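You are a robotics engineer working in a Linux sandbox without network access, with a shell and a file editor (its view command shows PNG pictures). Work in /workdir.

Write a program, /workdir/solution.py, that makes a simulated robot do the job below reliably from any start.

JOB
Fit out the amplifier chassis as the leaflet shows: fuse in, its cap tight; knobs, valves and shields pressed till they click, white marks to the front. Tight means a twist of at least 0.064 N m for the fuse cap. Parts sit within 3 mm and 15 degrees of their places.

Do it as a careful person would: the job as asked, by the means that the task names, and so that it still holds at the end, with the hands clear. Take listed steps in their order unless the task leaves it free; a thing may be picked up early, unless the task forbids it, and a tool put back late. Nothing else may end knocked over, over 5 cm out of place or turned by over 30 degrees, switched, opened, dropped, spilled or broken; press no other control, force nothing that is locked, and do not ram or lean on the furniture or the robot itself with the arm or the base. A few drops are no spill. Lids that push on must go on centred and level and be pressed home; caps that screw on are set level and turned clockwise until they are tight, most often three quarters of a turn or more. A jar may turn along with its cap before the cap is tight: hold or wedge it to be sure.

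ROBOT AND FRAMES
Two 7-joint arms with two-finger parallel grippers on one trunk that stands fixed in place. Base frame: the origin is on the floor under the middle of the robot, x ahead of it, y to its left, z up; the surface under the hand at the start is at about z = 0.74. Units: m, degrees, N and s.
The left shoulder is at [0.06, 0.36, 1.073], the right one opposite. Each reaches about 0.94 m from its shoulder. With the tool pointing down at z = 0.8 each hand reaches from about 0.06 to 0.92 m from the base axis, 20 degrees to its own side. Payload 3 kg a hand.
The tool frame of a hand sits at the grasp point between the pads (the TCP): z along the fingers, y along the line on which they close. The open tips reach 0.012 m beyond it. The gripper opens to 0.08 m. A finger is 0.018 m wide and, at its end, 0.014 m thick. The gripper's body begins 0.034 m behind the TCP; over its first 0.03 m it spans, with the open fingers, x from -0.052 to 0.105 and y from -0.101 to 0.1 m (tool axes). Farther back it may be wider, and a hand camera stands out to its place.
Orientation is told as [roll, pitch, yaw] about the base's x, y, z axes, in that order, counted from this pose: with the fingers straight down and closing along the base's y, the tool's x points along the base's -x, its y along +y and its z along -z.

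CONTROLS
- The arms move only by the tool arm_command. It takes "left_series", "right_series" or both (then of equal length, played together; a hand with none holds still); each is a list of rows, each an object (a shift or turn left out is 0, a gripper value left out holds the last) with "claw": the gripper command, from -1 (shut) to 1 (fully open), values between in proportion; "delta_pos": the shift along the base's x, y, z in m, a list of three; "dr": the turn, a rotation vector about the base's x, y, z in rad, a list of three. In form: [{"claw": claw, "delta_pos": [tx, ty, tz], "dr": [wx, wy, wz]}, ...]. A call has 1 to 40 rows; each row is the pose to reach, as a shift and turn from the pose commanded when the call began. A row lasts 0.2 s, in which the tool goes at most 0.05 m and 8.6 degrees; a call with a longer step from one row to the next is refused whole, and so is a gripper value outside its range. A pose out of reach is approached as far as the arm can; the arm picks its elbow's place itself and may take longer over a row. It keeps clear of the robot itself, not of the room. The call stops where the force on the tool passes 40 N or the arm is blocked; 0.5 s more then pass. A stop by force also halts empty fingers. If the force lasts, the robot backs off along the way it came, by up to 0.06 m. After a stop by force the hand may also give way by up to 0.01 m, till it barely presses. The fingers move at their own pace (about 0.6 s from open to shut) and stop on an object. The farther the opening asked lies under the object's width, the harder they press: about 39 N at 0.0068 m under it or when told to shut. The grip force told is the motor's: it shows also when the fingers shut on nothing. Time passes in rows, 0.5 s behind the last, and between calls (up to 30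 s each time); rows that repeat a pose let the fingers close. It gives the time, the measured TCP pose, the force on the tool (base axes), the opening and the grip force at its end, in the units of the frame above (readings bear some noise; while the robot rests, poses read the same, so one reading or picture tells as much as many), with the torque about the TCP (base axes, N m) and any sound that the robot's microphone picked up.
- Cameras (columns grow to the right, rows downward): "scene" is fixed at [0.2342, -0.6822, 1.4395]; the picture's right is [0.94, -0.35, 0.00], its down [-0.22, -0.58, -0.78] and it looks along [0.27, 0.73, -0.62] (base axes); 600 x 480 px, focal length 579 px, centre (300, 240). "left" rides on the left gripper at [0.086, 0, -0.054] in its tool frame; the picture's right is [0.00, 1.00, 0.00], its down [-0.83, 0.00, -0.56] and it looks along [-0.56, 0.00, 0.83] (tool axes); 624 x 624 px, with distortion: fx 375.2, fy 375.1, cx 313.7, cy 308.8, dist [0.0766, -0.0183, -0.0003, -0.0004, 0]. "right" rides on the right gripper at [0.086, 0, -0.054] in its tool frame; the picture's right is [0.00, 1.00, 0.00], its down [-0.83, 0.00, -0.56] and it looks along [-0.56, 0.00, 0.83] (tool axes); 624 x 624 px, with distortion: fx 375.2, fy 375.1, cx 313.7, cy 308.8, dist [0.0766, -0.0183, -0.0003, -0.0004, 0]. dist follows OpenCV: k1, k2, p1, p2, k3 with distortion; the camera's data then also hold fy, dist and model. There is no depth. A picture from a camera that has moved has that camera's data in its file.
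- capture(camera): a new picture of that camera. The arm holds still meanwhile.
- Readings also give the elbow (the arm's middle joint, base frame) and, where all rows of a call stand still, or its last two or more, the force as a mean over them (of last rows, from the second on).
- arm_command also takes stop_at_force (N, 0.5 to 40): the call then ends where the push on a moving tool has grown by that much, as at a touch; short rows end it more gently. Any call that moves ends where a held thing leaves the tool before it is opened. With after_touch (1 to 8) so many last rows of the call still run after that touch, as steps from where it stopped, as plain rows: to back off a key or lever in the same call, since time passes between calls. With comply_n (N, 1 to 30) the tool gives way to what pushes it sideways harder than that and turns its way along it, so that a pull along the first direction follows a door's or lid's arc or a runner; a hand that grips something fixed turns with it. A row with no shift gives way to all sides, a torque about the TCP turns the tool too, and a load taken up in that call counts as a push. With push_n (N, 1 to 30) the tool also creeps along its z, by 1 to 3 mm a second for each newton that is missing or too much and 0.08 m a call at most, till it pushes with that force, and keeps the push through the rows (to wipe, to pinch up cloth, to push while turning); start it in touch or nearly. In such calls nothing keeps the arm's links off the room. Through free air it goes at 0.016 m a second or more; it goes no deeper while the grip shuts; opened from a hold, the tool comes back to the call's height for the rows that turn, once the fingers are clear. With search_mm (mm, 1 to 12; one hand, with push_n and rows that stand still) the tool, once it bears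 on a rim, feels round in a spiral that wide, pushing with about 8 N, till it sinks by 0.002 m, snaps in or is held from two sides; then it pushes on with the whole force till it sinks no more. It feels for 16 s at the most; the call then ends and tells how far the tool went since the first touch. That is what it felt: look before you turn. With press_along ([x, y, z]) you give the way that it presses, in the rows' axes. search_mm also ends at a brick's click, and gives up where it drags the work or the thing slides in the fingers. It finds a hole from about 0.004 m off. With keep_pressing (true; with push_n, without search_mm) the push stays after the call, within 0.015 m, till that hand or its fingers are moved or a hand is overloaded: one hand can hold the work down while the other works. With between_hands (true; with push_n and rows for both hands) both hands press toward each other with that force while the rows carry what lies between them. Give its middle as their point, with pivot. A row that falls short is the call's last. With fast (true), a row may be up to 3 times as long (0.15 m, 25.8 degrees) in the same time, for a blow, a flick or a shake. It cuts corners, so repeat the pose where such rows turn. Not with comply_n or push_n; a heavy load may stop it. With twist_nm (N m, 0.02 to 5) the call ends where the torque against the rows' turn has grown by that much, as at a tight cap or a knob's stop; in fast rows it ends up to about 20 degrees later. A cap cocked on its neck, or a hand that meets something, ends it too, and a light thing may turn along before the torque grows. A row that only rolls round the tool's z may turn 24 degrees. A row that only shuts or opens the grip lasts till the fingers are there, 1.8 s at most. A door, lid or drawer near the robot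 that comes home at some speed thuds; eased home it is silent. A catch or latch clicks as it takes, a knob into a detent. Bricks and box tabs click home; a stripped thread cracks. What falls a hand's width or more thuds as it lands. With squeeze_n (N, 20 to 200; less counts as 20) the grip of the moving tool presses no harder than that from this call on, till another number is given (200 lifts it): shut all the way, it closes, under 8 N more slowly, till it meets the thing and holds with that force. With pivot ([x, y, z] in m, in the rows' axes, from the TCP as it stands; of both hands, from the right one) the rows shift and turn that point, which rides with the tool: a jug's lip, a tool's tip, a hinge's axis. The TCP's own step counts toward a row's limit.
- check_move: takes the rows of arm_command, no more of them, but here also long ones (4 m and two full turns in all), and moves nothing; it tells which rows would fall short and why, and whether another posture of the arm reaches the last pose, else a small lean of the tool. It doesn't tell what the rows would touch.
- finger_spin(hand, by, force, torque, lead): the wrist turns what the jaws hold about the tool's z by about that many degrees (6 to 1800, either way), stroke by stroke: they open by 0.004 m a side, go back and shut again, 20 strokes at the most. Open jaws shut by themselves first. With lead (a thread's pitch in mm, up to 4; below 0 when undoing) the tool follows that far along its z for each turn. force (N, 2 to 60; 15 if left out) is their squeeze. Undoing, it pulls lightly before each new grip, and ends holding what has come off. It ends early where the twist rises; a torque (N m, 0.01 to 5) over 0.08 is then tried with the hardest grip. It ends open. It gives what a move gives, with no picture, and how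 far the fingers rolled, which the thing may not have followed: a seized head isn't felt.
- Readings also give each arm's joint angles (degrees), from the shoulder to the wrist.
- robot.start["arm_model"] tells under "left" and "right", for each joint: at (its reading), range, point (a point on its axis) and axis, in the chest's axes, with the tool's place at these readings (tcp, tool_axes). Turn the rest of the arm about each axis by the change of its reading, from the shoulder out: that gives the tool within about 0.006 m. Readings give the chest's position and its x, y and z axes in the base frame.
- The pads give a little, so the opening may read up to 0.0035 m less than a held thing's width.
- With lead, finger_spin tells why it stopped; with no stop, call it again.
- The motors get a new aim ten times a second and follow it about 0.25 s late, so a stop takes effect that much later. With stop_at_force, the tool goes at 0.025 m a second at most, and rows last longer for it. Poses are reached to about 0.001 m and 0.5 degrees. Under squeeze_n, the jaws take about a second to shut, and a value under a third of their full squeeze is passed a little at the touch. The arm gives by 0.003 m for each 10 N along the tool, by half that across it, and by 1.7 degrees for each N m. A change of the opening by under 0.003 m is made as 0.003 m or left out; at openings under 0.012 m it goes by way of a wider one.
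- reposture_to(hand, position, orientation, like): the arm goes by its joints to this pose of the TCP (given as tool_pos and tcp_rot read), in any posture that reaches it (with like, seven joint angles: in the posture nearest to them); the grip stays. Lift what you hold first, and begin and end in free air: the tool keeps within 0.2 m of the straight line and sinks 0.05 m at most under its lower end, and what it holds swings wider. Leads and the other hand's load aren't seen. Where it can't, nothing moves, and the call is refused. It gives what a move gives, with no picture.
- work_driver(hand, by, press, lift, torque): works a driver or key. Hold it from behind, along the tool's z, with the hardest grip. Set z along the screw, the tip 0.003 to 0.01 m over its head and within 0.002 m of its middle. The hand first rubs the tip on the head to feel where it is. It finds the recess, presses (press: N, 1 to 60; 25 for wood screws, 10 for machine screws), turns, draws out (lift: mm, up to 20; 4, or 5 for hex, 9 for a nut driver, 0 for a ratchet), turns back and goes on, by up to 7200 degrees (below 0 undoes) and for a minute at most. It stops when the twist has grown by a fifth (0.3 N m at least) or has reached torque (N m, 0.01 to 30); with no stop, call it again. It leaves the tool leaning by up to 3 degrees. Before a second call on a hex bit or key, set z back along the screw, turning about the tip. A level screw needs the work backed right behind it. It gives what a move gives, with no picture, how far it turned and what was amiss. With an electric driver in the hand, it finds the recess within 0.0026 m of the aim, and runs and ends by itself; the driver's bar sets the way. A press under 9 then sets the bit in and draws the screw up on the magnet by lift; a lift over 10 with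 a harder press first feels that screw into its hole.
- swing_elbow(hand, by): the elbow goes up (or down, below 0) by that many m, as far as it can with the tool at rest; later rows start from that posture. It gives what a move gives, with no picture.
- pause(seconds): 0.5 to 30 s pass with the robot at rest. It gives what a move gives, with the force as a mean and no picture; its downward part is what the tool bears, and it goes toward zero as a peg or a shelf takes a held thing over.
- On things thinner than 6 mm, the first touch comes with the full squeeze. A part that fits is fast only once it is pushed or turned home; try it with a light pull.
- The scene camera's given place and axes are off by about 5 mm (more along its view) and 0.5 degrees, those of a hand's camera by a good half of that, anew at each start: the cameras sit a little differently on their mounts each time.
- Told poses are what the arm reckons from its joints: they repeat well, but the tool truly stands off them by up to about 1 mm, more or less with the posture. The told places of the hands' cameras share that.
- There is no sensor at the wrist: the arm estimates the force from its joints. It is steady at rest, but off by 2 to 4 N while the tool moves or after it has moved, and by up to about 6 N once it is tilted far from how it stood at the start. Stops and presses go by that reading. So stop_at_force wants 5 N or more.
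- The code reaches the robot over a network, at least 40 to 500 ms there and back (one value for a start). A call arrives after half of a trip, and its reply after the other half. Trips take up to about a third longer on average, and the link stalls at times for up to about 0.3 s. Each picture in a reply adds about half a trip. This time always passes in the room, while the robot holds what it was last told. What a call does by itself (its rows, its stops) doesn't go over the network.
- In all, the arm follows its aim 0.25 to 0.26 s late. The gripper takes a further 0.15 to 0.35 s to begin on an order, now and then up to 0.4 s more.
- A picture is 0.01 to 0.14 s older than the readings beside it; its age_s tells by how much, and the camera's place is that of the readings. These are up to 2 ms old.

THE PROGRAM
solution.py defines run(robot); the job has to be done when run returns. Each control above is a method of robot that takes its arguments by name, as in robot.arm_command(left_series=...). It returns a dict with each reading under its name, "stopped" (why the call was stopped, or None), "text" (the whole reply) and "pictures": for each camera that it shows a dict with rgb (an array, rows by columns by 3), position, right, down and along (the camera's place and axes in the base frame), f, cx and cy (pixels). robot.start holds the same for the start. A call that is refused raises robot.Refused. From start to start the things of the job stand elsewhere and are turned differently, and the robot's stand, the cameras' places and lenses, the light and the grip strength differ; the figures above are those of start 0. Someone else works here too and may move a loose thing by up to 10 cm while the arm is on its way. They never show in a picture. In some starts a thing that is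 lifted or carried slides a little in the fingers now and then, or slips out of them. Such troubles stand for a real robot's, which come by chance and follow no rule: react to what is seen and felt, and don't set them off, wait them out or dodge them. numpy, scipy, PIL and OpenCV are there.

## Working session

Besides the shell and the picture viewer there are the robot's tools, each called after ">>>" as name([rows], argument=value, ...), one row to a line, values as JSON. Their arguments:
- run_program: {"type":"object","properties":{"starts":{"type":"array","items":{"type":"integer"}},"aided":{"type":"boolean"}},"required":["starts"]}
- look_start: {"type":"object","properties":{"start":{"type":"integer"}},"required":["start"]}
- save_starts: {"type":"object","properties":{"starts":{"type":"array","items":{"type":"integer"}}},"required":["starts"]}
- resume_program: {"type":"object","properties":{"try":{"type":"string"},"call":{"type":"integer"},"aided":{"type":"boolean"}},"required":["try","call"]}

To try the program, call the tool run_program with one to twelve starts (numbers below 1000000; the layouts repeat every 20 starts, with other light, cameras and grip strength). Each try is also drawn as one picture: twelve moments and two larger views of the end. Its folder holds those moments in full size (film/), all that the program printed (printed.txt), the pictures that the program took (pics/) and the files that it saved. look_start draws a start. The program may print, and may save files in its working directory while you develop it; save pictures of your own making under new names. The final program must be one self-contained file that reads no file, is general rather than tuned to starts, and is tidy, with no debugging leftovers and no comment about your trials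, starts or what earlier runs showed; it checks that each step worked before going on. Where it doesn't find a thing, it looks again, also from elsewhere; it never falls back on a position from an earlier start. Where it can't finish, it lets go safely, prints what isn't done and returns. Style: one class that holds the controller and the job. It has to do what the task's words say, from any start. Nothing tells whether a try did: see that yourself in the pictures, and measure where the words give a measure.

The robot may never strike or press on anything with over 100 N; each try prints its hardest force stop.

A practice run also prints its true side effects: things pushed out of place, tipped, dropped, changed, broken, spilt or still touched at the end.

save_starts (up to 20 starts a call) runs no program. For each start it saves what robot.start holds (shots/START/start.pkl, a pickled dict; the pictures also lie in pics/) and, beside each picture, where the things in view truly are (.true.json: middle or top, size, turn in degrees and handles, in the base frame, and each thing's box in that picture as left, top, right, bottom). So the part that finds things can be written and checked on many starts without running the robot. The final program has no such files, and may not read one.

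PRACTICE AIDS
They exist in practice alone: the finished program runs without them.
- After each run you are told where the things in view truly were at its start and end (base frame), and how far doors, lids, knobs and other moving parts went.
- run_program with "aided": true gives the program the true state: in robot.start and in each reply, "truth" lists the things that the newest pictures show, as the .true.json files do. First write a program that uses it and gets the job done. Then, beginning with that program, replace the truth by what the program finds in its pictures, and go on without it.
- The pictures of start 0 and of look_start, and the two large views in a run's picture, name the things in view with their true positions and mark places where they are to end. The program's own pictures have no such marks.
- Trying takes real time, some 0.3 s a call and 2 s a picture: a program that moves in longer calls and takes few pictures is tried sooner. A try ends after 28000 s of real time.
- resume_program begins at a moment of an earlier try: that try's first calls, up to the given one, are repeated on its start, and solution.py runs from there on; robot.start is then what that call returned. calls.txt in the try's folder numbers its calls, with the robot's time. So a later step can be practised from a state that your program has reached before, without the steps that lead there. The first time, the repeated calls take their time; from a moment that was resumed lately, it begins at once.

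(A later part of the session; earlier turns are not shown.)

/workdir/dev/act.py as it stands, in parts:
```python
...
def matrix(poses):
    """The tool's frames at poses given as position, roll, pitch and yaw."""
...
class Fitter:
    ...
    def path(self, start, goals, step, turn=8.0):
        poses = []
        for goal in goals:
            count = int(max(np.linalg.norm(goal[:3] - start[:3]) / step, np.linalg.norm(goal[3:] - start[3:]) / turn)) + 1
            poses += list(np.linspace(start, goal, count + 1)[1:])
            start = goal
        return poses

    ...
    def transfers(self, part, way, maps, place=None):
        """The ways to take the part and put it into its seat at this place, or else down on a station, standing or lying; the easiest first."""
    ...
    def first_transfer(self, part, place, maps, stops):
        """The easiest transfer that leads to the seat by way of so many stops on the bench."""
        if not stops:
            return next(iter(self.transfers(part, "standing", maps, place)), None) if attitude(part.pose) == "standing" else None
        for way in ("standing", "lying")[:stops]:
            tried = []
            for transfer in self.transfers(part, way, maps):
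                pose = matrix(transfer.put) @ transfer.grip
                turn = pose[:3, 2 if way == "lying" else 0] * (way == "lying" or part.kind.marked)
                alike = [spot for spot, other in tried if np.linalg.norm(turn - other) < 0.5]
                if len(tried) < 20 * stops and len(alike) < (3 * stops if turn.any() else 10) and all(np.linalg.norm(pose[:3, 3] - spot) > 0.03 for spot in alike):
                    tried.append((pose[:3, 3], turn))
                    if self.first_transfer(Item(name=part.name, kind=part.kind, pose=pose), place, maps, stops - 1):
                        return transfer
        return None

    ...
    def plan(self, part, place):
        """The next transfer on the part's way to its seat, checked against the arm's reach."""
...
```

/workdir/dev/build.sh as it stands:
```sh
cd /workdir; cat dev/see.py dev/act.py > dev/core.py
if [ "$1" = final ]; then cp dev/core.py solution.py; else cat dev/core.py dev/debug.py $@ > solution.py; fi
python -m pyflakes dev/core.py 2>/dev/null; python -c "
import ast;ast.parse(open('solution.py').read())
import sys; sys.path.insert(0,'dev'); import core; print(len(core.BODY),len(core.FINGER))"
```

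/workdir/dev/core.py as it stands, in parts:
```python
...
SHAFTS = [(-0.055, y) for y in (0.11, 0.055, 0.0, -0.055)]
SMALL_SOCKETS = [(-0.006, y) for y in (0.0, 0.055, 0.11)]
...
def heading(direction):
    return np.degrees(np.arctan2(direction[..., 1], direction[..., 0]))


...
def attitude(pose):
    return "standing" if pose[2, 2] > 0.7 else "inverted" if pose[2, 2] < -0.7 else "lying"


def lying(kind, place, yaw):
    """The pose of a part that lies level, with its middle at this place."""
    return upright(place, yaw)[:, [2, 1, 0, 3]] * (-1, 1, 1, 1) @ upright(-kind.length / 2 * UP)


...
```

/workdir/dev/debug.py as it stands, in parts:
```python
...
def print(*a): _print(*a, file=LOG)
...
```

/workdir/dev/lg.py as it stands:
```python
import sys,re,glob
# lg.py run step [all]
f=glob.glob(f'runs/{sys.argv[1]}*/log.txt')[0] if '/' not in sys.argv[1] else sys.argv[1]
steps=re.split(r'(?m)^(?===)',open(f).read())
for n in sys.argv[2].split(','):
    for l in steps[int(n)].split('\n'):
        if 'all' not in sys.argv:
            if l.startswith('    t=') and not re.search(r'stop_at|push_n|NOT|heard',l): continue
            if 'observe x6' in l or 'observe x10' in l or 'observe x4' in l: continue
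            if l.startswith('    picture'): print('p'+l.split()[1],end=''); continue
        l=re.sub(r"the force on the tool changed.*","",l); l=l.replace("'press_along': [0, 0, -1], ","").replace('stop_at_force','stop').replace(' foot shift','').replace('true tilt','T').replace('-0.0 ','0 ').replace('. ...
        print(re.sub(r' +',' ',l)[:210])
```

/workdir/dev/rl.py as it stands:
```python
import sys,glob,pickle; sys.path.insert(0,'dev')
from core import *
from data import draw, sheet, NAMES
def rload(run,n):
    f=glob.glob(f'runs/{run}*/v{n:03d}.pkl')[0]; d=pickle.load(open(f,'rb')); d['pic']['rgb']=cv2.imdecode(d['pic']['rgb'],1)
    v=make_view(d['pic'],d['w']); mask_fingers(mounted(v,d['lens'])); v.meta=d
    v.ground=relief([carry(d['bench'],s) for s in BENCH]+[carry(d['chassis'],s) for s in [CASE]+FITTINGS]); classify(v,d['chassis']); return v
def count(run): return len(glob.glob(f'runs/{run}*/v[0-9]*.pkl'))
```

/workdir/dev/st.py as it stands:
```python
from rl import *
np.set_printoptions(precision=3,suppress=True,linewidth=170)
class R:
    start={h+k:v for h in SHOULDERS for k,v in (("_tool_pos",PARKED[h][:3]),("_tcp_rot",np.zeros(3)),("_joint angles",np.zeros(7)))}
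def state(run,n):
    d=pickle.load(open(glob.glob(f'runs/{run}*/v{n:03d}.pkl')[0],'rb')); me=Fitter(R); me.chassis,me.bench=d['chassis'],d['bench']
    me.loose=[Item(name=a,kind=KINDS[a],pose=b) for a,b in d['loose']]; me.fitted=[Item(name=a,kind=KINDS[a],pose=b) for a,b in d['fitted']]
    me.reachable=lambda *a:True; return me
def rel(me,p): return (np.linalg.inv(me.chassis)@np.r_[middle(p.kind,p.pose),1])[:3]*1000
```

```bash
cd /workdir && cat dev/p1.py | head -40; cat > /tmp/a.py <<'E'
import sys,time; sys.path.insert(0,'dev')
from st import *
for run,n,name,place in (('033_start232',36,'black knob',SHAFTS[2]),):
    me=state(run,n); part=[p for p in me.loose if p.name==name][0]; print(rel(me,part),attitude(part.pose))
    maps=me.maps(part); T=me.transfers(part,'lying',maps); print(len(T))
    seen={}
    for t in T:
        pose=matrix(t.put)@t.grip; it=Item(name=name,kind=part.kind,pose=pose)
        k=(tuple(rel(me,it).round(-1)[:2]),round(heading(pose[:3,2])))
        seen.setdefault(k,t)
    for k in sorted(seen): print(k[0],k[1],round(seen[k].cost,1),seen[k].put[4:].round())
E
python /tmp/a.py | sed 's/np.float64//g' | head -70
```

```text
import sys,glob,json,time,pickle; sys.path.insert(0,'dev')
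from core import *
from data import NAMES
cv2.setNumThreads(1)
def pp(pose): return f"[{' '.join(f'{1000*v:.0f}' for v in pose[:3])}|{pose[4]:.0f} {pose[5]:.0f}]"
class R:
    start={h+k:v for h in SHOULDERS for k,v in (("_tool_pos",PARKED[h][:3]),("_tcp_rot",np.zeros(3)))}
def scene(l,head):
    T=[]
    for f in glob.glob(f'shots/{l}/pics/*.true.json'):
        d=json.load(open(f)); d=d if isinstance(d,list) else d.get('things',d)
        T+=[t for t in d if not any(t['name']==o['name'] and np.linalg.norm(np.subtract(t['centre'],o['centre']))<0.005 for o in T)]
    me=Fitter(R); me.reachable=lambda *a:True; me.unwind=lambda h:False
    c=[t for t in T if 'chassis' in t['name']][0]['centre']; me.chassis=me.bench=upright((*c[:2],0))
    for t in T:
        if t['name'] in NAMES:
            n=NAMES[t['name']]; k=KINDS[n]
            if t['tilt']>45: p=lying(head); p[:3,3]=np.array(t['centre'])-p[:3,2]*k.length/2
            else: p=upright((*t['centre'][:2],t['foot_top_z'][0]),t['yaw']-90)
            me.loose.append(Item(name=n,kind=k,pose=p))
    return me
def play(me,name,place,only=None):
    out=[]; t0=time.time()
    parts=[p for p in me.loose if p.name==name]
    if not parts: return
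    part=me.search(name)
    if only is None or attitude(part.pose)!='standing':
        for _ in range(4):
            tr=me.plan(part,place)
            if not tr: out.append('NONE'); break
            out.append(f"{tr.hand[0]} {tr.cost:.1f} {pp(tr.take)}>{pp(tr.put)}")
            part.pose=matrix(tr.put)@tr.grip
            if tr.final: break
            if tr.way=='standing': part.pose=upright(np.r_[part.pose[:2,3],level(relief(me.fixed()),part.pose[:3,3])],heading(part.pose[:3,0]))
        if tr and name!='fuse':
            me.aim[tr.hand]=tr.put; me.held=None
            k=part.kind
            st=me.stance(tr.hand,me.seat(place,k.home+k.grip),0,0.029,6,part) if name=='fuse cap' else me.stance(tr.hand,me.seat(place,k.release+k.length),0.013,0,0,part)
            if st is None or st[4]: out.append('stance '+('NONE' if st is None else pp(st)))
        if len(out)>1 or not tr or tr.cost>3.5 or name=='rectifier': print('  ',name,place,f'{time.time()-t0:.0f}s',' ; '.join(out),flush=True)
[-109.006   65.582  757.5  ] inverted
335
((-170.0), (80.0)) -60 11.5 [-35. -60.]
((-170.0), (80.0)) -40 9.8 [ 55. 140.]
((-170.0), (80.0)) -20 9.9 [-45. -20.]
((-170.0), (80.0)) 0 9.9 [-45.   0.]
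((-170.0), (80.0)) 20 9.9 [-45.  20.]
((-170.0), (80.0)) 40 9.8 [  55. -140.]
((-170.0), (80.0)) 60 11.5 [-35.  60.]
((-160.0), (-130.0)) -40 12.3 [ 55. 140.]
((-160.0), (-130.0)) -20 12.4 [-45. -20.]
((-160.0), (-130.0)) 0 9.9 [-45.   0.]
((-160.0), (-130.0)) 20 9.9 [  55. -160.]
((-160.0), (-0.0)) -40 9.8 [ 55. 140.]
((-160.0), (-0.0)) -20 9.9 [-45. -20.]
((-160.0), (-0.0)) 0 9.9 [-45.   0.]
((-160.0), (-0.0)) 20 9.9 [-45.  20.]
((-160.0), (-0.0)) 40 10.0 [-40.  40.]
((-160.0), (140.0)) -20 9.9 [-45. -20.]
((-160.0), (140.0)) 0 9.9 [-45.   0.]
((-160.0), (140.0)) 20 9.9 [-45.  20.]
((-160.0), (140.0)) 40 9.8 [  55. -140.]
((-120.0), (-90.0)) -20 10.4 [-35. -20.]
((-120.0), (-90.0)) 0 10.9 [-40.   0.]
((-120.0), (-90.0)) 20 12.4 [  55. -160.]
((-120.0), (40.0)) -20 10.4 [-35. -20.]
((-120.0), (40.0)) 0 9.9 [-40.   0.]
((-120.0), (40.0)) 20 10.4 [-35.  20.]
((-110.0), (-30.0)) -20 11.4 [-35. -20.]
((-110.0), (-30.0)) 0 10.3 [-35.   0.]
((-110.0), (-30.0)) 20 11.4 [-35.  20.]
((-110.0), (110.0)) -40 13.0 [-35. -40.]
((-110.0), (110.0)) 0 12.8 [-35.   0.]
((-110.0), (110.0)) 20 10.4 [-35.  20.]
((-100.0), (-150.0)) -20 12.9 [-35. -20.]
```

```bash
cd /workdir && cp dev/act_034.py dev/act.py && python - <<'E'
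s=open('dev/act.py').read()
old="""                    if self.first_transfer(Item(name=part.name, kind=part.kind, pose=pose), place, maps, stops - 1):
"""
new="""                    if self.first_transfer(Item(name=part.name, kind=part.kind, pose=pose), place, maps, stops - (attitude(part.pose) != "inverted")):
"""
assert old in s; s=s.replace(old,new)
old='''"""The easiest transfer that leads to the seat by way of so many stops on the bench."""'''
new='''"""The easiest transfer that leads to the seat by way of so many stops on the bench; an inverted part gets one more."""'''
assert old in s; s=s.replace(old,new)
open('dev/act.py','w').write(s)
s=open('dev/p1.py').read()
s=s.replace("p=lying(head); p[:3,3]=np.array(t['centre'])-p[:3,2]*k.length/2","p=lying(k,np.array(t['centre']),head)")
open('dev/p1.py','w').write(s)
E
sh dev/build.sh; cat > /tmp/a.py <<'E'
import sys,time; sys.path.insert(0,'dev')
from st import *
for run,n,name,place in (('033_start232',120,'shield',SMALL_SOCKETS[2]),('033_start232',36,'black knob',SHAFTS[2])):
    me=state(run,n); part=[p for p in me.loose if p.name==name][0]; print(rel(me,part),attitude(part.pose))
    t0=time.time(); t=me.plan(part,place); print(time.time()-t0, t and (t.hand,t.cost,t.take,t.put))
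E
python /tmp/a.py & timeout 550 python dev/mc.py inv 12 0 all | cut -c1-260; wait
```

```text
1125 168
[-36.439 222.275 789.5  ] inverted
8.960062026977539 ('left', np.float64(8.822264710293176), array([ 0.555,  0.292,  0.813,  0.   , 35.   , 60.   ]), array([  0.402,  -0.056,   0.767,   0.   , -55.   ,   0.   ]))
[-109.006   65.582  757.5  ] inverted
6.750099182128906 ('left', np.float64(9.761740023996225), array([  0.482,   0.136,   0.767,  -0.   , -35.   ,   0.   ]), array([   0.418,    0.148,    0.767,    0.   ,   54.999, -140.   ]))
0 ok 17 black knob (-138,139,758) h-164 gap 65 11s l 9.6 s0 [502 209 767|45 -150]>[465 175 767|-45 0] ; r 1.2 s-4 [479 175 767|0 0]>[472 178 764|0 140] ; l 11.9 s-0 [468 180 767|-45 -40]>[477 233 767|45 -140] ; l 1.2 s0 [480 235 770|0 40]>[585 180 826|0 -14]
1 FAIL 9 black knob (-178,18,758) h-62 gap 34 18s r 9.3 s0 [562 -12 767|-45 -10]>[685 -329 767|45 -60] ; CLEAR r 0.0 s0 [685 -258 838|0 0]>[580 -5 836|0 0] ; CLEAR r 2.9 s0 [615 -335 780|0 -30]>[580 -120 780|0 -40] ; CLEAR r 0.0 s0 [615 -258 822|0 0]>[630 35 8
2 ok 16 shield (-50,346,780) h68 gap 34 24s l 9.0 s0 [440 266 803|35 80]>[306 -80 767|-55 0] ; l 1.2 s-15 [338 -80 767|0 0]>[319 35 764|0 -140] ; r 8.5 s-0 [307 25 767|-45 40]>[328 111 803|45 20] ; l 1.0 s0 [325 110 803|0 0]>[484 -80 856|0 0]
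3 ok 16 shield (-78,347,780) h41 gap 21 24s l 8.9 s0 [412 267 803|35 70]>[306 -80 767|-55 0] ; l 1.2 s-15 [338 -80 767|0 0]>[319 35 764|0 -140] ; r 8.5 s-0 [307 25 767|-45 40]>[328 111 803|45 20] ; l 1.2 s0 [325 110 803|0 0]>[484 -25 856|0 -30]
4 ok 14 shield (11,275,780) h-71 gap 59 25s l 8.3 s0 [601 295 803|35 0]>[406 20 767|-55 0] ; l 1.2 s-15 [438 20 767|0 0]>[419 135 764|-0 -140] ; r 8.6 s-0 [407 125 767|-50 40]>[433 -38 803|40 40] ; l 1.0 s0 [430 -40 803|0 0]>[584 20 856|0 0]
5 ok 13 fuse cap (-205,-211,752) h138 gap 56 13s l 9.2 s0 [435 -91 761|-40 0]>[470 232 767|50 -120] ; l 1.0 s-6 [477 243 770|0 -120]>[477 120 764|-0 0] ; r 8.6 s-0 [471 120 767|-45 0]>[583 -175 770|45 -60] ; r 4.1 s0 [580 -170 770|-20 70]>[634 45 837|-20 0]
6 ok 8 red knob (-113,11,758) h119 gap 194 12s l 9.8 s0 [527 81 767|-35 0]>[472 64 767|55 -140] ; r 1.4 s-4 [483 73 770|0 40]>[476 11 764|-0 160] ; l 9.3 s-0 [472 13 767|-45 -20]>[475 66 767|45 -140] ; r 1.6 s0 [480 70 770|0 60]>[585 15 826|0 -41]
7 ok 18 shield (-50,375,771) h2 gap 51 24s l 8.2 s0 [540 395 794|40 0]>[406 20 767|-50 0] ; l 1.2 s-15 [438 20 767|0 0]>[419 135 764|0 -140] ; r 8.6 s-0 [407 125 767|-50 40]>[433 -38 803|40 40] ; l 1.0 s0 [430 -40 803|0 0]>[584 20 856|0 0]
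8 FAIL 14 red knob (-152,-35,758) h134 gap 97 20s r 8.9 s0 [438 -15 767|-40 0]>[535 -279 767|50 -60] ; CLEAR r 0.0 s0 [535 -208 838|0 0]>[430 20 836|0 0] ; CLEAR r 2.8 s0 [465 -285 780|0 30]>[430 190 780|0 20] ; CLEAR l 0.0 s0 [465 -208 822|0 0]>[485 -75 820|0
9 ok 8 fuse cap (-122,-270,761) h-30 gap 16 9s r 9.8 s0 [518 -200 770|45 -80]>[471 70 767|-45 0] ; l 1.3 s-6 [483 70 767|0 0]>[472 189 764|0 -160] ; r 8.8 s-0 [466 187 767|-45 20]>[582 -223 770|45 -60] ; r 4.1 s0 [580 -220 770|-20 70]>[634 -5 837|-20 0]
10 ok 15 shield (-32,368,771) h153 gap 45 19s l 8.7 s0 [658 338 794|35 40]>[506 -30 767|-55 0] ; l 1.2 s-15 [538 -30 767|0 0]>[519 85 764|-0 -140] ; r 8.6 s-0 [507 75 767|-50 40]>[533 -88 803|40 40] ; r 1.0 s0 [530 -90 803|0 0]>[684 -30 856|0 0]
11 ok 2 fuse cap (-101,-154,761) h-176 gap 52 15s CLEAR r 0.0 s0 [565 -308 822|0 0]>[530 -80 820|0 0] ; r 10.0 s0 [589 -234 770|-35 0]>[632 -379 767|55 -80] ; r 5.2 s-0 [628 -361 779|5 -80]>[516 50 772|5 0] ; r 8.6 s-0 [516 50 767|-45 0]>[634 -377 770|45 -60] 
inv 10 of 12 [0 0 0 0 9 1 2] mean 18s max 25s
```

```bash
cd /workdir && ls runs | tail -8; grep -n "^==" runs/033_start230*/log.txt; cat runs/033_start230*/printed.txt | cut -c1-900 | head -20
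```

```text
032_start235
032_start238
033_start230
033_start232
033_start233
033_start235
033_start238
033_start244
41:== black knob (-0.055, 0.11)
125:== black knob (-0.055, 0.055)
155:== black knob (-0.055, 0.0)
190:== red knob (-0.055, -0.055)
223:== fuse (-0.006, -0.075)
603:== fuse cap (-0.006, -0.075)
734:== small valve (-0.006, 0.0)
762:== small valve (-0.006, 0.055)
790:== small valve (-0.006, 0.11)
865:== shield (-0.006, 0.0)
944:== shield (-0.006, 0.055)
971:== shield (-0.006, 0.11)
1275:== rectifier (0.048, -0.052)
1309:== power valve (0.048, 0.058)
1398:== power valve (0.048, 0.003)
DROP0 [-88.  35. 832.]; t=139 black knob (-0.055, 0.11) ok after 2 plans; DROP4 [-126. -303.  826.]; t=420 take failed fuse; t=512 take failed fuse; t=626 fuse (-0.006, -0.075) FAILED after 14 plans; t=794 fuse cap (-0.006, -0.075) ok after 2 plans; DROP8 [ -7. 149. 839.]; t=910 small valve (-0.006, 0.11) ok after 2 plans; DROP9 [-37.  76. 872.]; t=997 shield (-0.006, 0.0) ok after 3 plans; t=1134 take failed shield; t=1230 take failed shield; t=1422 shield (-0.006, 0.11) ok after 12 plans; DROP13 [ -23. -146.  901.]; t=1507 take failed power valve; t=1514 take failed power valve; t=1542 power valve (0.048, 0.058) ok after 4 plans; t=1647 power valve (0.048, 0.003) FAILED after 6 plans
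 | fitted 13 sim 1659s real 1966s
```

```bash
cd /workdir && python dev/lg.py 033_start230 12 | grep -v "^ *observe x" | cut -c1-190 | head -70
```

```text
== shield (-0.006, 0.11)
 plan 4.9s shield rel [-187.7 465.2 753.5] tilt 90.3 mark -0 | err [-148.1 388.8 -77.5] T 0 mark -180 left cost 8.1 standing final False [427.4 484.7 758.4 | 0 45 -0.4] -> [424 20.4 803 | 0 
p186 observe x1 q -0.55 shield rel [-189.4 461.9 753.8] tilt 89.8 mark 3 | err [-149.9 385.5 -77.2] T 0 mark -180
p187p188p189p190p191p192 stock 2s: 5 loose
 plan 7.6s shield rel [-188.6 463.5 753.4] tilt 90.4 mark -1 | err [-149. 387.1 -77.6] T 0 mark -180 left cost 8.4 standing final False [426.5 482.9 759.6 | 0 55 -0.6] -> [422.6 20.4 803 | 0
p193 observe x1 q -0.36 shield rel [-189.6 447.1 754.2] tilt 90.3 mark 150 | err [-150.1 370.7 -76.8] T 0 mark -180
p194p195p196p197p198p199 stock 2s: 5 loose
 plan 7.8s shield rel [-188.7 465. 753.5] tilt 90.5 mark 1 | err [-149.2 388.7 -77.5] T 0 mark -180 left cost 8.4 standing final False [426.3 484.9 758.4 | 0 35 0.5] -> [423.9 20.4 803 | 0 -
p200 observe x1 q -0.52 shield rel [-191.4 456.8 753.5] tilt 90.6 mark -0 | err [-151.8 380.4 -77.5] T 0 mark -180
p201p202p203p204p205p206 stock 2s: 5 loose
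 plan 6.5s shield rel [-191. -410. 753.5] tilt 90.2 mark -2 | err [-184.3 -410.3 -78.5] T 0 mark -180 right cost 8.4 standing final False [423.2 -391 758.4 | 0 35 -1.6] -> [424 20.4 803 | 0 
p207 observe x1 q 0.24 shield rel [-193.8 -414.6 753.4] tilt 91 mark 2 | err [-187.1 -414.9 -78.6] T 0 mark -180
p208 observe x1 q 0.05 shield rel [-193.5 -417.2 753.4] tilt 89.9 mark 2 | err [-186.8 -417.5 -78.6] T 0 mark -180
 plan 5.0s shield rel [-193.5 -418.6 753.4] tilt 89.9 mark 3 | err [-186.8 -419. -78.6] T 0 mark -180 right cost 8.3 standing final False [420.7 -397.9 758.4 | 0 35 2.7] -> [424 20.4 803 | 0
p209 observe x1 q 0.19 shield rel [-194.4 -419.3 753.4] tilt 90.4 mark 4 | err [-187.7 -419.6 -78.6] T 0 mark -180
p210 observe x1 q 0.02 shield rel [-193.2 -420.1 753.5] tilt 90.1 mark 2 | err [-186.5 -420.4 -78.5] T 0 mark -180
 t=1130.6 r n5 [421.8 -400 758 | 0 35 0.8] err [-0.7 0.1 0 | -0.1 -0.1 -0.4] F [-0.1, -0.9, -0.1] Tz 0.16 w 0.0432 {'stop': 10} 
p211p212p213p214p215p216 stock 3s: 5 loose
 unreachable right [376 -389 758.2 | 0 -50 -2.6] [428.1 -56.2 803 | 0 39.9 -20.0]
 unreachable right [376 -389 758.2 | 0 -50 -2.6] [376 -389 758.2 | 0 -50 -2.6]
 unreachable right [376 -389 758.4 | 0 -40 -2.6] [431.1 -110.5 803 | 0 49.9 60.0]
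 unreachable right [376 -389 758.4 | 0 -40 -2.6] [376 -389 758.4 | 0 -40 -2.6]
 plan 29.6s shield rel [-191.2 -409.7 753.6] tilt 89.9 mark 177 | err [-184.5 -410.1 -78.4] T 0 mark -180 left cost 9.7 standing final False [376 -389 758.2 | 0 -50 -2.6] -> [433.7 200.4 803
p217 observe x1 q -0.51 shield rel [-206.1 -415.6 753.4] tilt 89.5 mark 175 | err [-199.4 -416. -78.6] T 0 mark -180
p218p219p220p221p222p223 stock 3s: 5 loose
 unwound True left [-131.9, 64.4, 127.1, 142.6, -45.9, 89.3, 19.1] [-23.0, -33.6, 0.5, 146.8, 0.4, 66.8, -22.7] [399.9 499.9 1099.6 | -0.1 -0.1 0.1]
 plan 10.3s shield rel [-191.2 -409.9 753.6] tilt 90.2 mark -2 | err [-184.5 -410.2 -78.4] T 0 mark -180 right cost 10.6 standing final False [423 -391 758.4 | 0 45 -1.8] -> [424.1 20.4 803 
p224 observe x1 q 0.31 shield rel [-191.7 -415. 753.5] tilt 89.7 mark 4 | err [-185. -415.3 -78.5] T 0 mark -180
p225 observe x1 q 0.11 shield rel [-190. -417. 753.5] tilt 90 mark 4 | err [-183.3 -417.3 -78.5] T 0 mark -180
 plan 5.8s shield rel [-190.2 -417.2 753.5] tilt 90 mark 5 | err [-183.5 -417.6 -78.5] T 0 mark -180 right cost 10.6 standing final False [423.9 -395.4 758.4 | 0 45 5.2] -> [424 20.4 803 | 0
p226 observe x1 q 0.33 shield rel [-192. -417.6 753.4] tilt 90.9 mark 5 | err [-185.3 -417.9 -78.6] T 0 mark -180
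p227 observe x1 q 0.10 shield rel [-190.1 -418.1 753.5] tilt 90 mark 4 | err [-183.4 -418.4 -78.5] T 0 mark -180
 t=1226.4 r n5 [424.9 -395.3 758.2 | 0 45 6.1] err [-0.6 -0.3 -0.3 | -0.2 -0.2 -0.4] F [0.2, -0.8, 1.1] Tz 0.29 w 0.0424 {'stop': 10} 
p228p229p230p231p232p233 stock 5s: 5 loose
 plan 10.5s shield rel [ 93.1 70.5 832.9] tilt 99.3 mark -136 | err [100.3 14.9 0.9] T 0 mark 150 left cost 3.5 lying final False [667.7 73.7 832.8 | 0 -5 44.2] -> [406 20.4 766.2 | 0 4.3 0.
p234 observe x1 q 0.27 shield rel [120.3 68.2 833.1] tilt 51.6 mark 31 | err [127.4 12.6 1.1] T 0 mark 150
p235p236p237p238p239p240 stock 6s: 5 loose
 plan 11.2s shield rel [ 91.1 69.9 838.9] tilt 104.9 mark -139 | err [98.3 14.3 6.9] T 0 mark 150 right cost 3.9 lying final False [665.1 74.4 836.7 | 0 -10 41.0] -> [406.4 20.4 766.2 | 0 4.
p241 observe x1 q 0.45 shield rel [122.8 72.2 838.7] tilt 65.2 mark 30 | err [130. 16.6 6.7] T 0 mark 150
p242p243p244p245p246p247 stock 5s: 5 loose
 plan 11.0s shield rel [ 91.4 69.3 836.8] tilt 102.3 mark -137 | err [98.5 13.6 4.8] T 0 mark 150 right cost 4.5 lying final False [665.6 73.1 838.2 | 0 0 42.5] -> [406.8 20.4 768.7 | 0 12.3
p248 observe x1 q 0.20 shield rel [111.8 69.8 837.2] tilt 58.8 mark 24 | err [119. 14.1 5.2] T 0 mark 150
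p249p250p251p252p253p254 stock 4s: 4 loose
p255p256p257p258p259p260p261p262 observe x8 q 0.68 power valve rel [ -57. -227.6 800. ] tilt 0 mark 180 | err [-1.1 -0.1 -0. ] T 0 mark -180
 stock 4s: 5 loose
 plan 5.9s shield rel [-37.7 75.6 831.5] tilt 0 mark -1 | err [ 1.5 -0.9 0.5] T 0 mark -180 left cost 2.8 standing final True [548.5 95.1 855 | 0 0 0.0] -> [580.9 132 856 | 0 0 -30.0]
p263 observe x1 q 0.64 shield rel [-37.7 75.6 831.5] tilt 0 mark -1 | err [ 1.5 -0.9 0.5] T 0 mark -180
p264 observe x1 q 0.60 shield rel [-37.5 75.7 831.5] tilt 0 mark -2 | err [ 1.7 -0.7 0.5] T 0 mark -180
 t=1399.1 l n5 [547.8 96.2 855.9 | 0 0 0.0] err [0 -0.4 -0.2 | -0.2 0.1 0.1] F [-1.3, -0.9, 1.0] Tz 0.16 w 0.0432 {'stop': 10} 
p265 took lens 0.00 lean 0.1 shield rel [-37.5 75.4 831.8] tilt 0.4 mark -1 | err [ 1.7 -1. -0.2] T 0 mark -180
p266 track q 1.13 [ 0.09 -0. 0. ] lean 0.1->0.1 spin 0 shield rel [ -6.1 110. 901.4] tilt 0.5 mark -31 | err [ 1.1 -0.5 0.4] T 0 mark 150
 ticks 7 shift [ 0.05 -0.13] yaw -0.10 
 t=1411.6 l n36 [580 133.2 856.8 | 0 0.1 -30.0] err [0.5 -0.2 0.9 | 0 0.1 -0.1] F [-0.7, 0.2, 1.3] Tz 0.15 w 0.0284 {'stop': 6} 
 entered True foot 802.9
 t=1420.4 l n22 [584.9 130.4 854.9 | 0 0 -30.0] err [1.4 0.2 19.9 | 0 0.2 -0.1] F [-0.4, 0.6, 1.9] Tz 0.16 w 0 {'stop': 28} ['heard: snap', "stopped in row 18 (left hand): 
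```

```bash
cd /workdir && python dev/lg.py 033_start230 14,15 | cut -c1-190 | head -70
```

```text
== power valve (0.048, 0.058)
 plan 1.1s power valve rel [ -54.6 -227.8 800. ] tilt 0 mark 180 | err [-1.1 -0.1 -0. ] T 0 mark -180 right cost 0.3 standing final True [533.9 -208.1 837.5 | 0 0 0.0] -> [637.1 77.5 891 | 0
p273 observe x1 q 0.87 power valve rel [ -54.8 -227.2 800. ] tilt 0 mark -178 | err [-1.3 0.5 -0. ] T 0 mark -180
p274 observe x1 q 0.85 power valve rel [ -54. -228.2 800. ] tilt 0 mark 179 | err [-0.5 -0.6 -0. ] T 0 mark -180
 observe x2 q 0.85 power valve rel [ -54.3 -228.4 800. ] tilt 0 mark 178 | err [-0.8 -0.7 -0. ] T 0 mark -180
 t=1462.7 r n5 [534.8 -208.5 837.4 | 0 0 0.0] err [-0.6 0.1 -0.5 | 0 0.4 0.1] F [-0.1, -0.9, 0.1] Tz 0 w 0.0424 {'stop': 10} 
p275 took lens -0.01 lean 0.4 power valve rel [ -53.7 -228.2 800.1] tilt 0.4 mark 180 | err [-0.3 -0.5 -0.9] T 1 mark -180
 t=1468.2 r n1 [563.8 -126.8 987.6 | 0 0.1 0.0] err [-0.2 0.6 -0.6 | 0 0.3 0.1] F [0.4, -2.1, -1.5] Tz 0.01 w 0.0412 0.0412 ['heard: thud'] 
 DROP [ -22.69 -146.38 900.99]
 entered False foot 900.5
p276 ticks 9 shift [-0.12 0.22] yaw -0.09 
 seated False q 0.28 dz 12.6 power valve rel [ 48. 58. 866.1] tilt 0 mark -65 | err [ 71.9 203.7 16.1] T 0 mark -180
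p277p278p279p280p281p282 stock 4s: 3 loose
 plan 2.2s power valve rel [ 15.3 -228.8 800. ] tilt 0 mark -163 | err [-1.2 -1.1 0. ] T 0 mark -160 right cost 0.5 standing final True [603.8 -209 837.5 | 0 0 20.0] -> [636.9 77.7 891 | 0 0
p283 observe x1 q 0.87 power valve rel [ 15.8 -228.4 800. ] tilt 0 mark -162 | err [-0.7 -0.6 0. ] T 0 mark -160
p284 observe x1 q 0.80 power valve rel [ 16.2 -228.3 800. ] tilt 0 mark -161 | err [-0.3 -0.5 0. ] T 0 mark -160
 observe x2 q 0.84 power valve rel [ 16. -228.3 800. ] tilt 0 mark -161 | err [-0.5 -0.5 0. ] T 0 mark -160
 t=1505.5 r n5 [604.9 -208 837.6 | 0 0 20.0] err [-0.3 0.8 26.8 | 0.7 0.4 0.2] F [-0.1, -0.9, 0.2] Tz -0.1 w 0.0432 {'stop': 10} ["stopped in row 3 (right hand): 
 plan 0.9s power valve rel [ 16. -228.3 800. ] tilt 0 mark -161 | err [-0.5 -0.5 0. ] T 0 mark -160 right cost 0.7 standing final True [604.5 -208.5 837.5 | 0 0 40.0] -> [636.9 77.7 891 | 0 
p285 observe x1 q 0.88 power valve rel [ 16.3 -228. 800. ] tilt 0 mark -162 | err [-0.2 -0.2 0. ] T 0 mark -160
p286 observe x1 q 0.79 power valve rel [ 16.2 -227.5 800. ] tilt 0 mark -160 | err [-0.3 0.2 0. ] T 0 mark -160
 observe x2 q 0.82 power valve rel [ 16.2 -227.5 800. ] tilt 0 mark -160 | err [-0.4 0.2 0. ] T 0 mark -160
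 t=1512.7 r n5 [605.7 -207.5 837.2 | 0 0 40.0] err [0 -0.8 28.3 | 0 -0.3 -0.1] F [-1.2, -2.4, 1.7] Tz 0.06 w 0.0432 {'stop': 10} ["stopped in row 3 (right hand): 
 plan 0.9s power valve rel [ 16.2 -227.5 800. ] tilt 0 mark -160 | err [-0.4 0.2 0. ] T 0 mark -160 right cost 0.9 standing final True [604.6 -207.8 837.5 | 0 0 60.0] -> [636.9 77.7 891 | 0 
p287 observe x1 q 0.84 power valve rel [ 15.7 -227.2 800. ] tilt 0 mark -158 | err [-0.8 0.6 -0. ] T 0 mark -160
p288 observe x1 q 0.82 power valve rel [ 15.9 -227.7 800. ] tilt 0 mark -161 | err [-0.6 0.1 -0. ] T 0 mark -160
 observe x2 q 0.83 power valve rel [ 16. -227.5 800. ] tilt 0 mark -160 | err [-0.6 0.3 -0. ] T 0 mark -160
 t=1520.6 r n5 [605.3 -207.3 837.2 | 0 0 60.0] err [-0.4 -0.1 0.3 | -0.5 0.1 0.0] F [0.0, -1.5, 0.5] Tz -0.03 w 0.0432 {'stop': 10} 
p289 took lens -0.04 lean 0.1 power valve rel [ 16.2 -226.8 800.1] tilt 0.6 mark -159 | err [-0.3 1. -0.9] T 0 mark -160
p290 track q 0.89 [-0.12 0. -0. ] lean 0.1->0.1 spin 5.4 power valve rel [ 48.7 57.3 877.4] tilt 0.9 mark 174 | err [ 0.6 -0. -0.6] T 1 mark 179
 ticks 8 shift [ 0.57 -0.05] yaw -0.07 
 t=1529.9 r n13 [637.5 77.4 891.5 | 0 0.1 44.8] err [-0.6 0.5 -0.1 | -0.9 0.1 -0.2] F [0.5, 0.6, 0.0] Tz -0.04 w 0.0288 {'stop': 6} 
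 entered True foot 803.9
p291 ticks 8 shift [-0.22 0.18] yaw -0.09 
 seated True q 0.89 dz 0.4 power valve rel [ 48. 58. 853.9] tilt 0 mark -176 | err [-0.7 -0.2 -0.1] T 0 mark -175
 t=1540.5 r n22 [636.6 77.6 893.7 | 0 -5 20.0] err [0.4 0.7 21.4 | -0.5 0 -0.2] F [0.1, -1.3, 2.2] Tz 0.06 w 0 {'stop': 28} ['heard: snap', "stopped in row 20 (right hand): 

== power valve (0.048, 0.003)
 unreachable left [712.3 111.1 827 | 0 0 -30.0] [637.2 22.8 891 | 0 0 -217.5]
 plan 4.6s power valve rel [123. 91.4 789.5] tilt 0 mark 7 | err [ 74.3 33.1 -63.5] T 0 mark -175 right cost 7.7 standing final True [712.3 111.1 827 | 0 -5 -30.0] -> [637.2 22.8 891 | 0 -5 
p292 observe x1 q -0.01 power valve rel [132.8 96.9 789.5] tilt 0 mark -84 | err [ 84.2 38.6 -63.5] T 0 mark -175
p293 observe x1 q 0.03 power valve rel [131.6 95.1 789.5] tilt 0 mark -86 | err [ 82.9 36.8 -63.5] T 0 mark -175
 observe x2 q -0.02 power valve rel [131.9 94.6 789.5] tilt 0 mark -83 | err [ 83.3 36.3 -63.5] T 0 mark -175
 t=1555 r n20 [400 -500 1100 | 0 0 0.0] err [319.3 614.7 -196.3 | -0.3 -4.8 -29.8] F [-1.2, -0.7, -1.4] Tz -0.04 w 0.0424 ['right hand out of reach, approached as far as the arm can: row 2 (
 unreachable left [721.3 114.3 827 | 0 0 -10.0] [637.2 22.8 891 | 0 0 -107.5]
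 plan 5.6s power valve rel [131.9 94.6 789.5] tilt 0 mark -83 | err [ 83.3 36.3 -63.5] T 0 mark -175 left cost 6.1 standing final True [716.9 116.8 827 | 0 -5 -30.0] -> [640.2 26.8 891 | 0 -
p294 observe x1 q 0.03 power valve rel [135.4 100.2 789.5] tilt 0 mark -32 | err [ 86.7 41.9 -63.5] T 0 mark -175
p295 observe x1 q 0.10 power valve rel [137.2 97.8 789.5] tilt 0 mark -115 | err [ 88.6 39.5 -63.5] T 0 mark -175
 observe x2 q 0.03 power valve rel [137.6 97.7 789.5] tilt 0 mark -90 | err [ 89. 39.4 -63.5] T 0 mark -175
 plan 0.6s power valve rel [137.6 97.7 789.5] tilt 0 mark -90 | err [ 89. 39.4 -63.5] T 0 mark -175 left cost 3.8 standing final True [727 117.4 827 | 0 0 0.0] -> [637.2 22.8 891 | 0 0 -90.6
p296 observe x1 q 0.17 power valve rel [137.1 106.8 789.5] tilt 0 mark 43 | err [ 88.5 48.5 -63.5] T 0 mark -175
p297 observe x1 q 0.09 power valve rel [142.3 110.4 789.5] tilt 0 mark 7 | err [ 93.7 52. -63.5] T 0 mark -175
p298p299p300p301p302p303 stock 4s: 2 loose
 plan 4.0s power valve rel [132.5 96.2 789.5] tilt 0 mark -174 | err [ 83.8 38. -63.5] T 0 mark -175 left cost 6.4 standing final True [721.8 115.9 827 | 0 -10 -30.0] -> [637.2 22.8 891 | 0 
p304 observe x1 q 0.05 power valve rel [134.7 108.2 789.5] tilt 0 mark 2 | err [ 86. 49.9 -63.5] T 0 mark -175
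p305p306p307p308p309p310 stock 4s: 2 loose
 plan 3.5s power valve rel [123.3 94.8 789.5] tilt 0 mark -163 | err [ 74.7 36.5 -63.5] T 0 mark -175 left cost 1.4 standing final True [712.7 114.5 827 | 0 0 -20.0] -> [637.2 22.8 891 | 0 0
p311 observe x1 q 0.11 power valve rel [135.9 105.8 789.5] tilt 0 mark -31 | err [ 87.3 47.5 -63.5] T 0 mark -175
p312p313p314p315p316p317 stock 4s: 2 loose
 plan 0.3s power valve rel [ 79.7 44.5 830.8] tilt 80.5 mark -29 | err [ 31. -13.7 -22.2] T 0 mark -175 None
All parts are fitted.
```

```bash
cd /workdir && sh dev/build.sh && grep -c DROP solution.py
```

```text
1125 168
0
```

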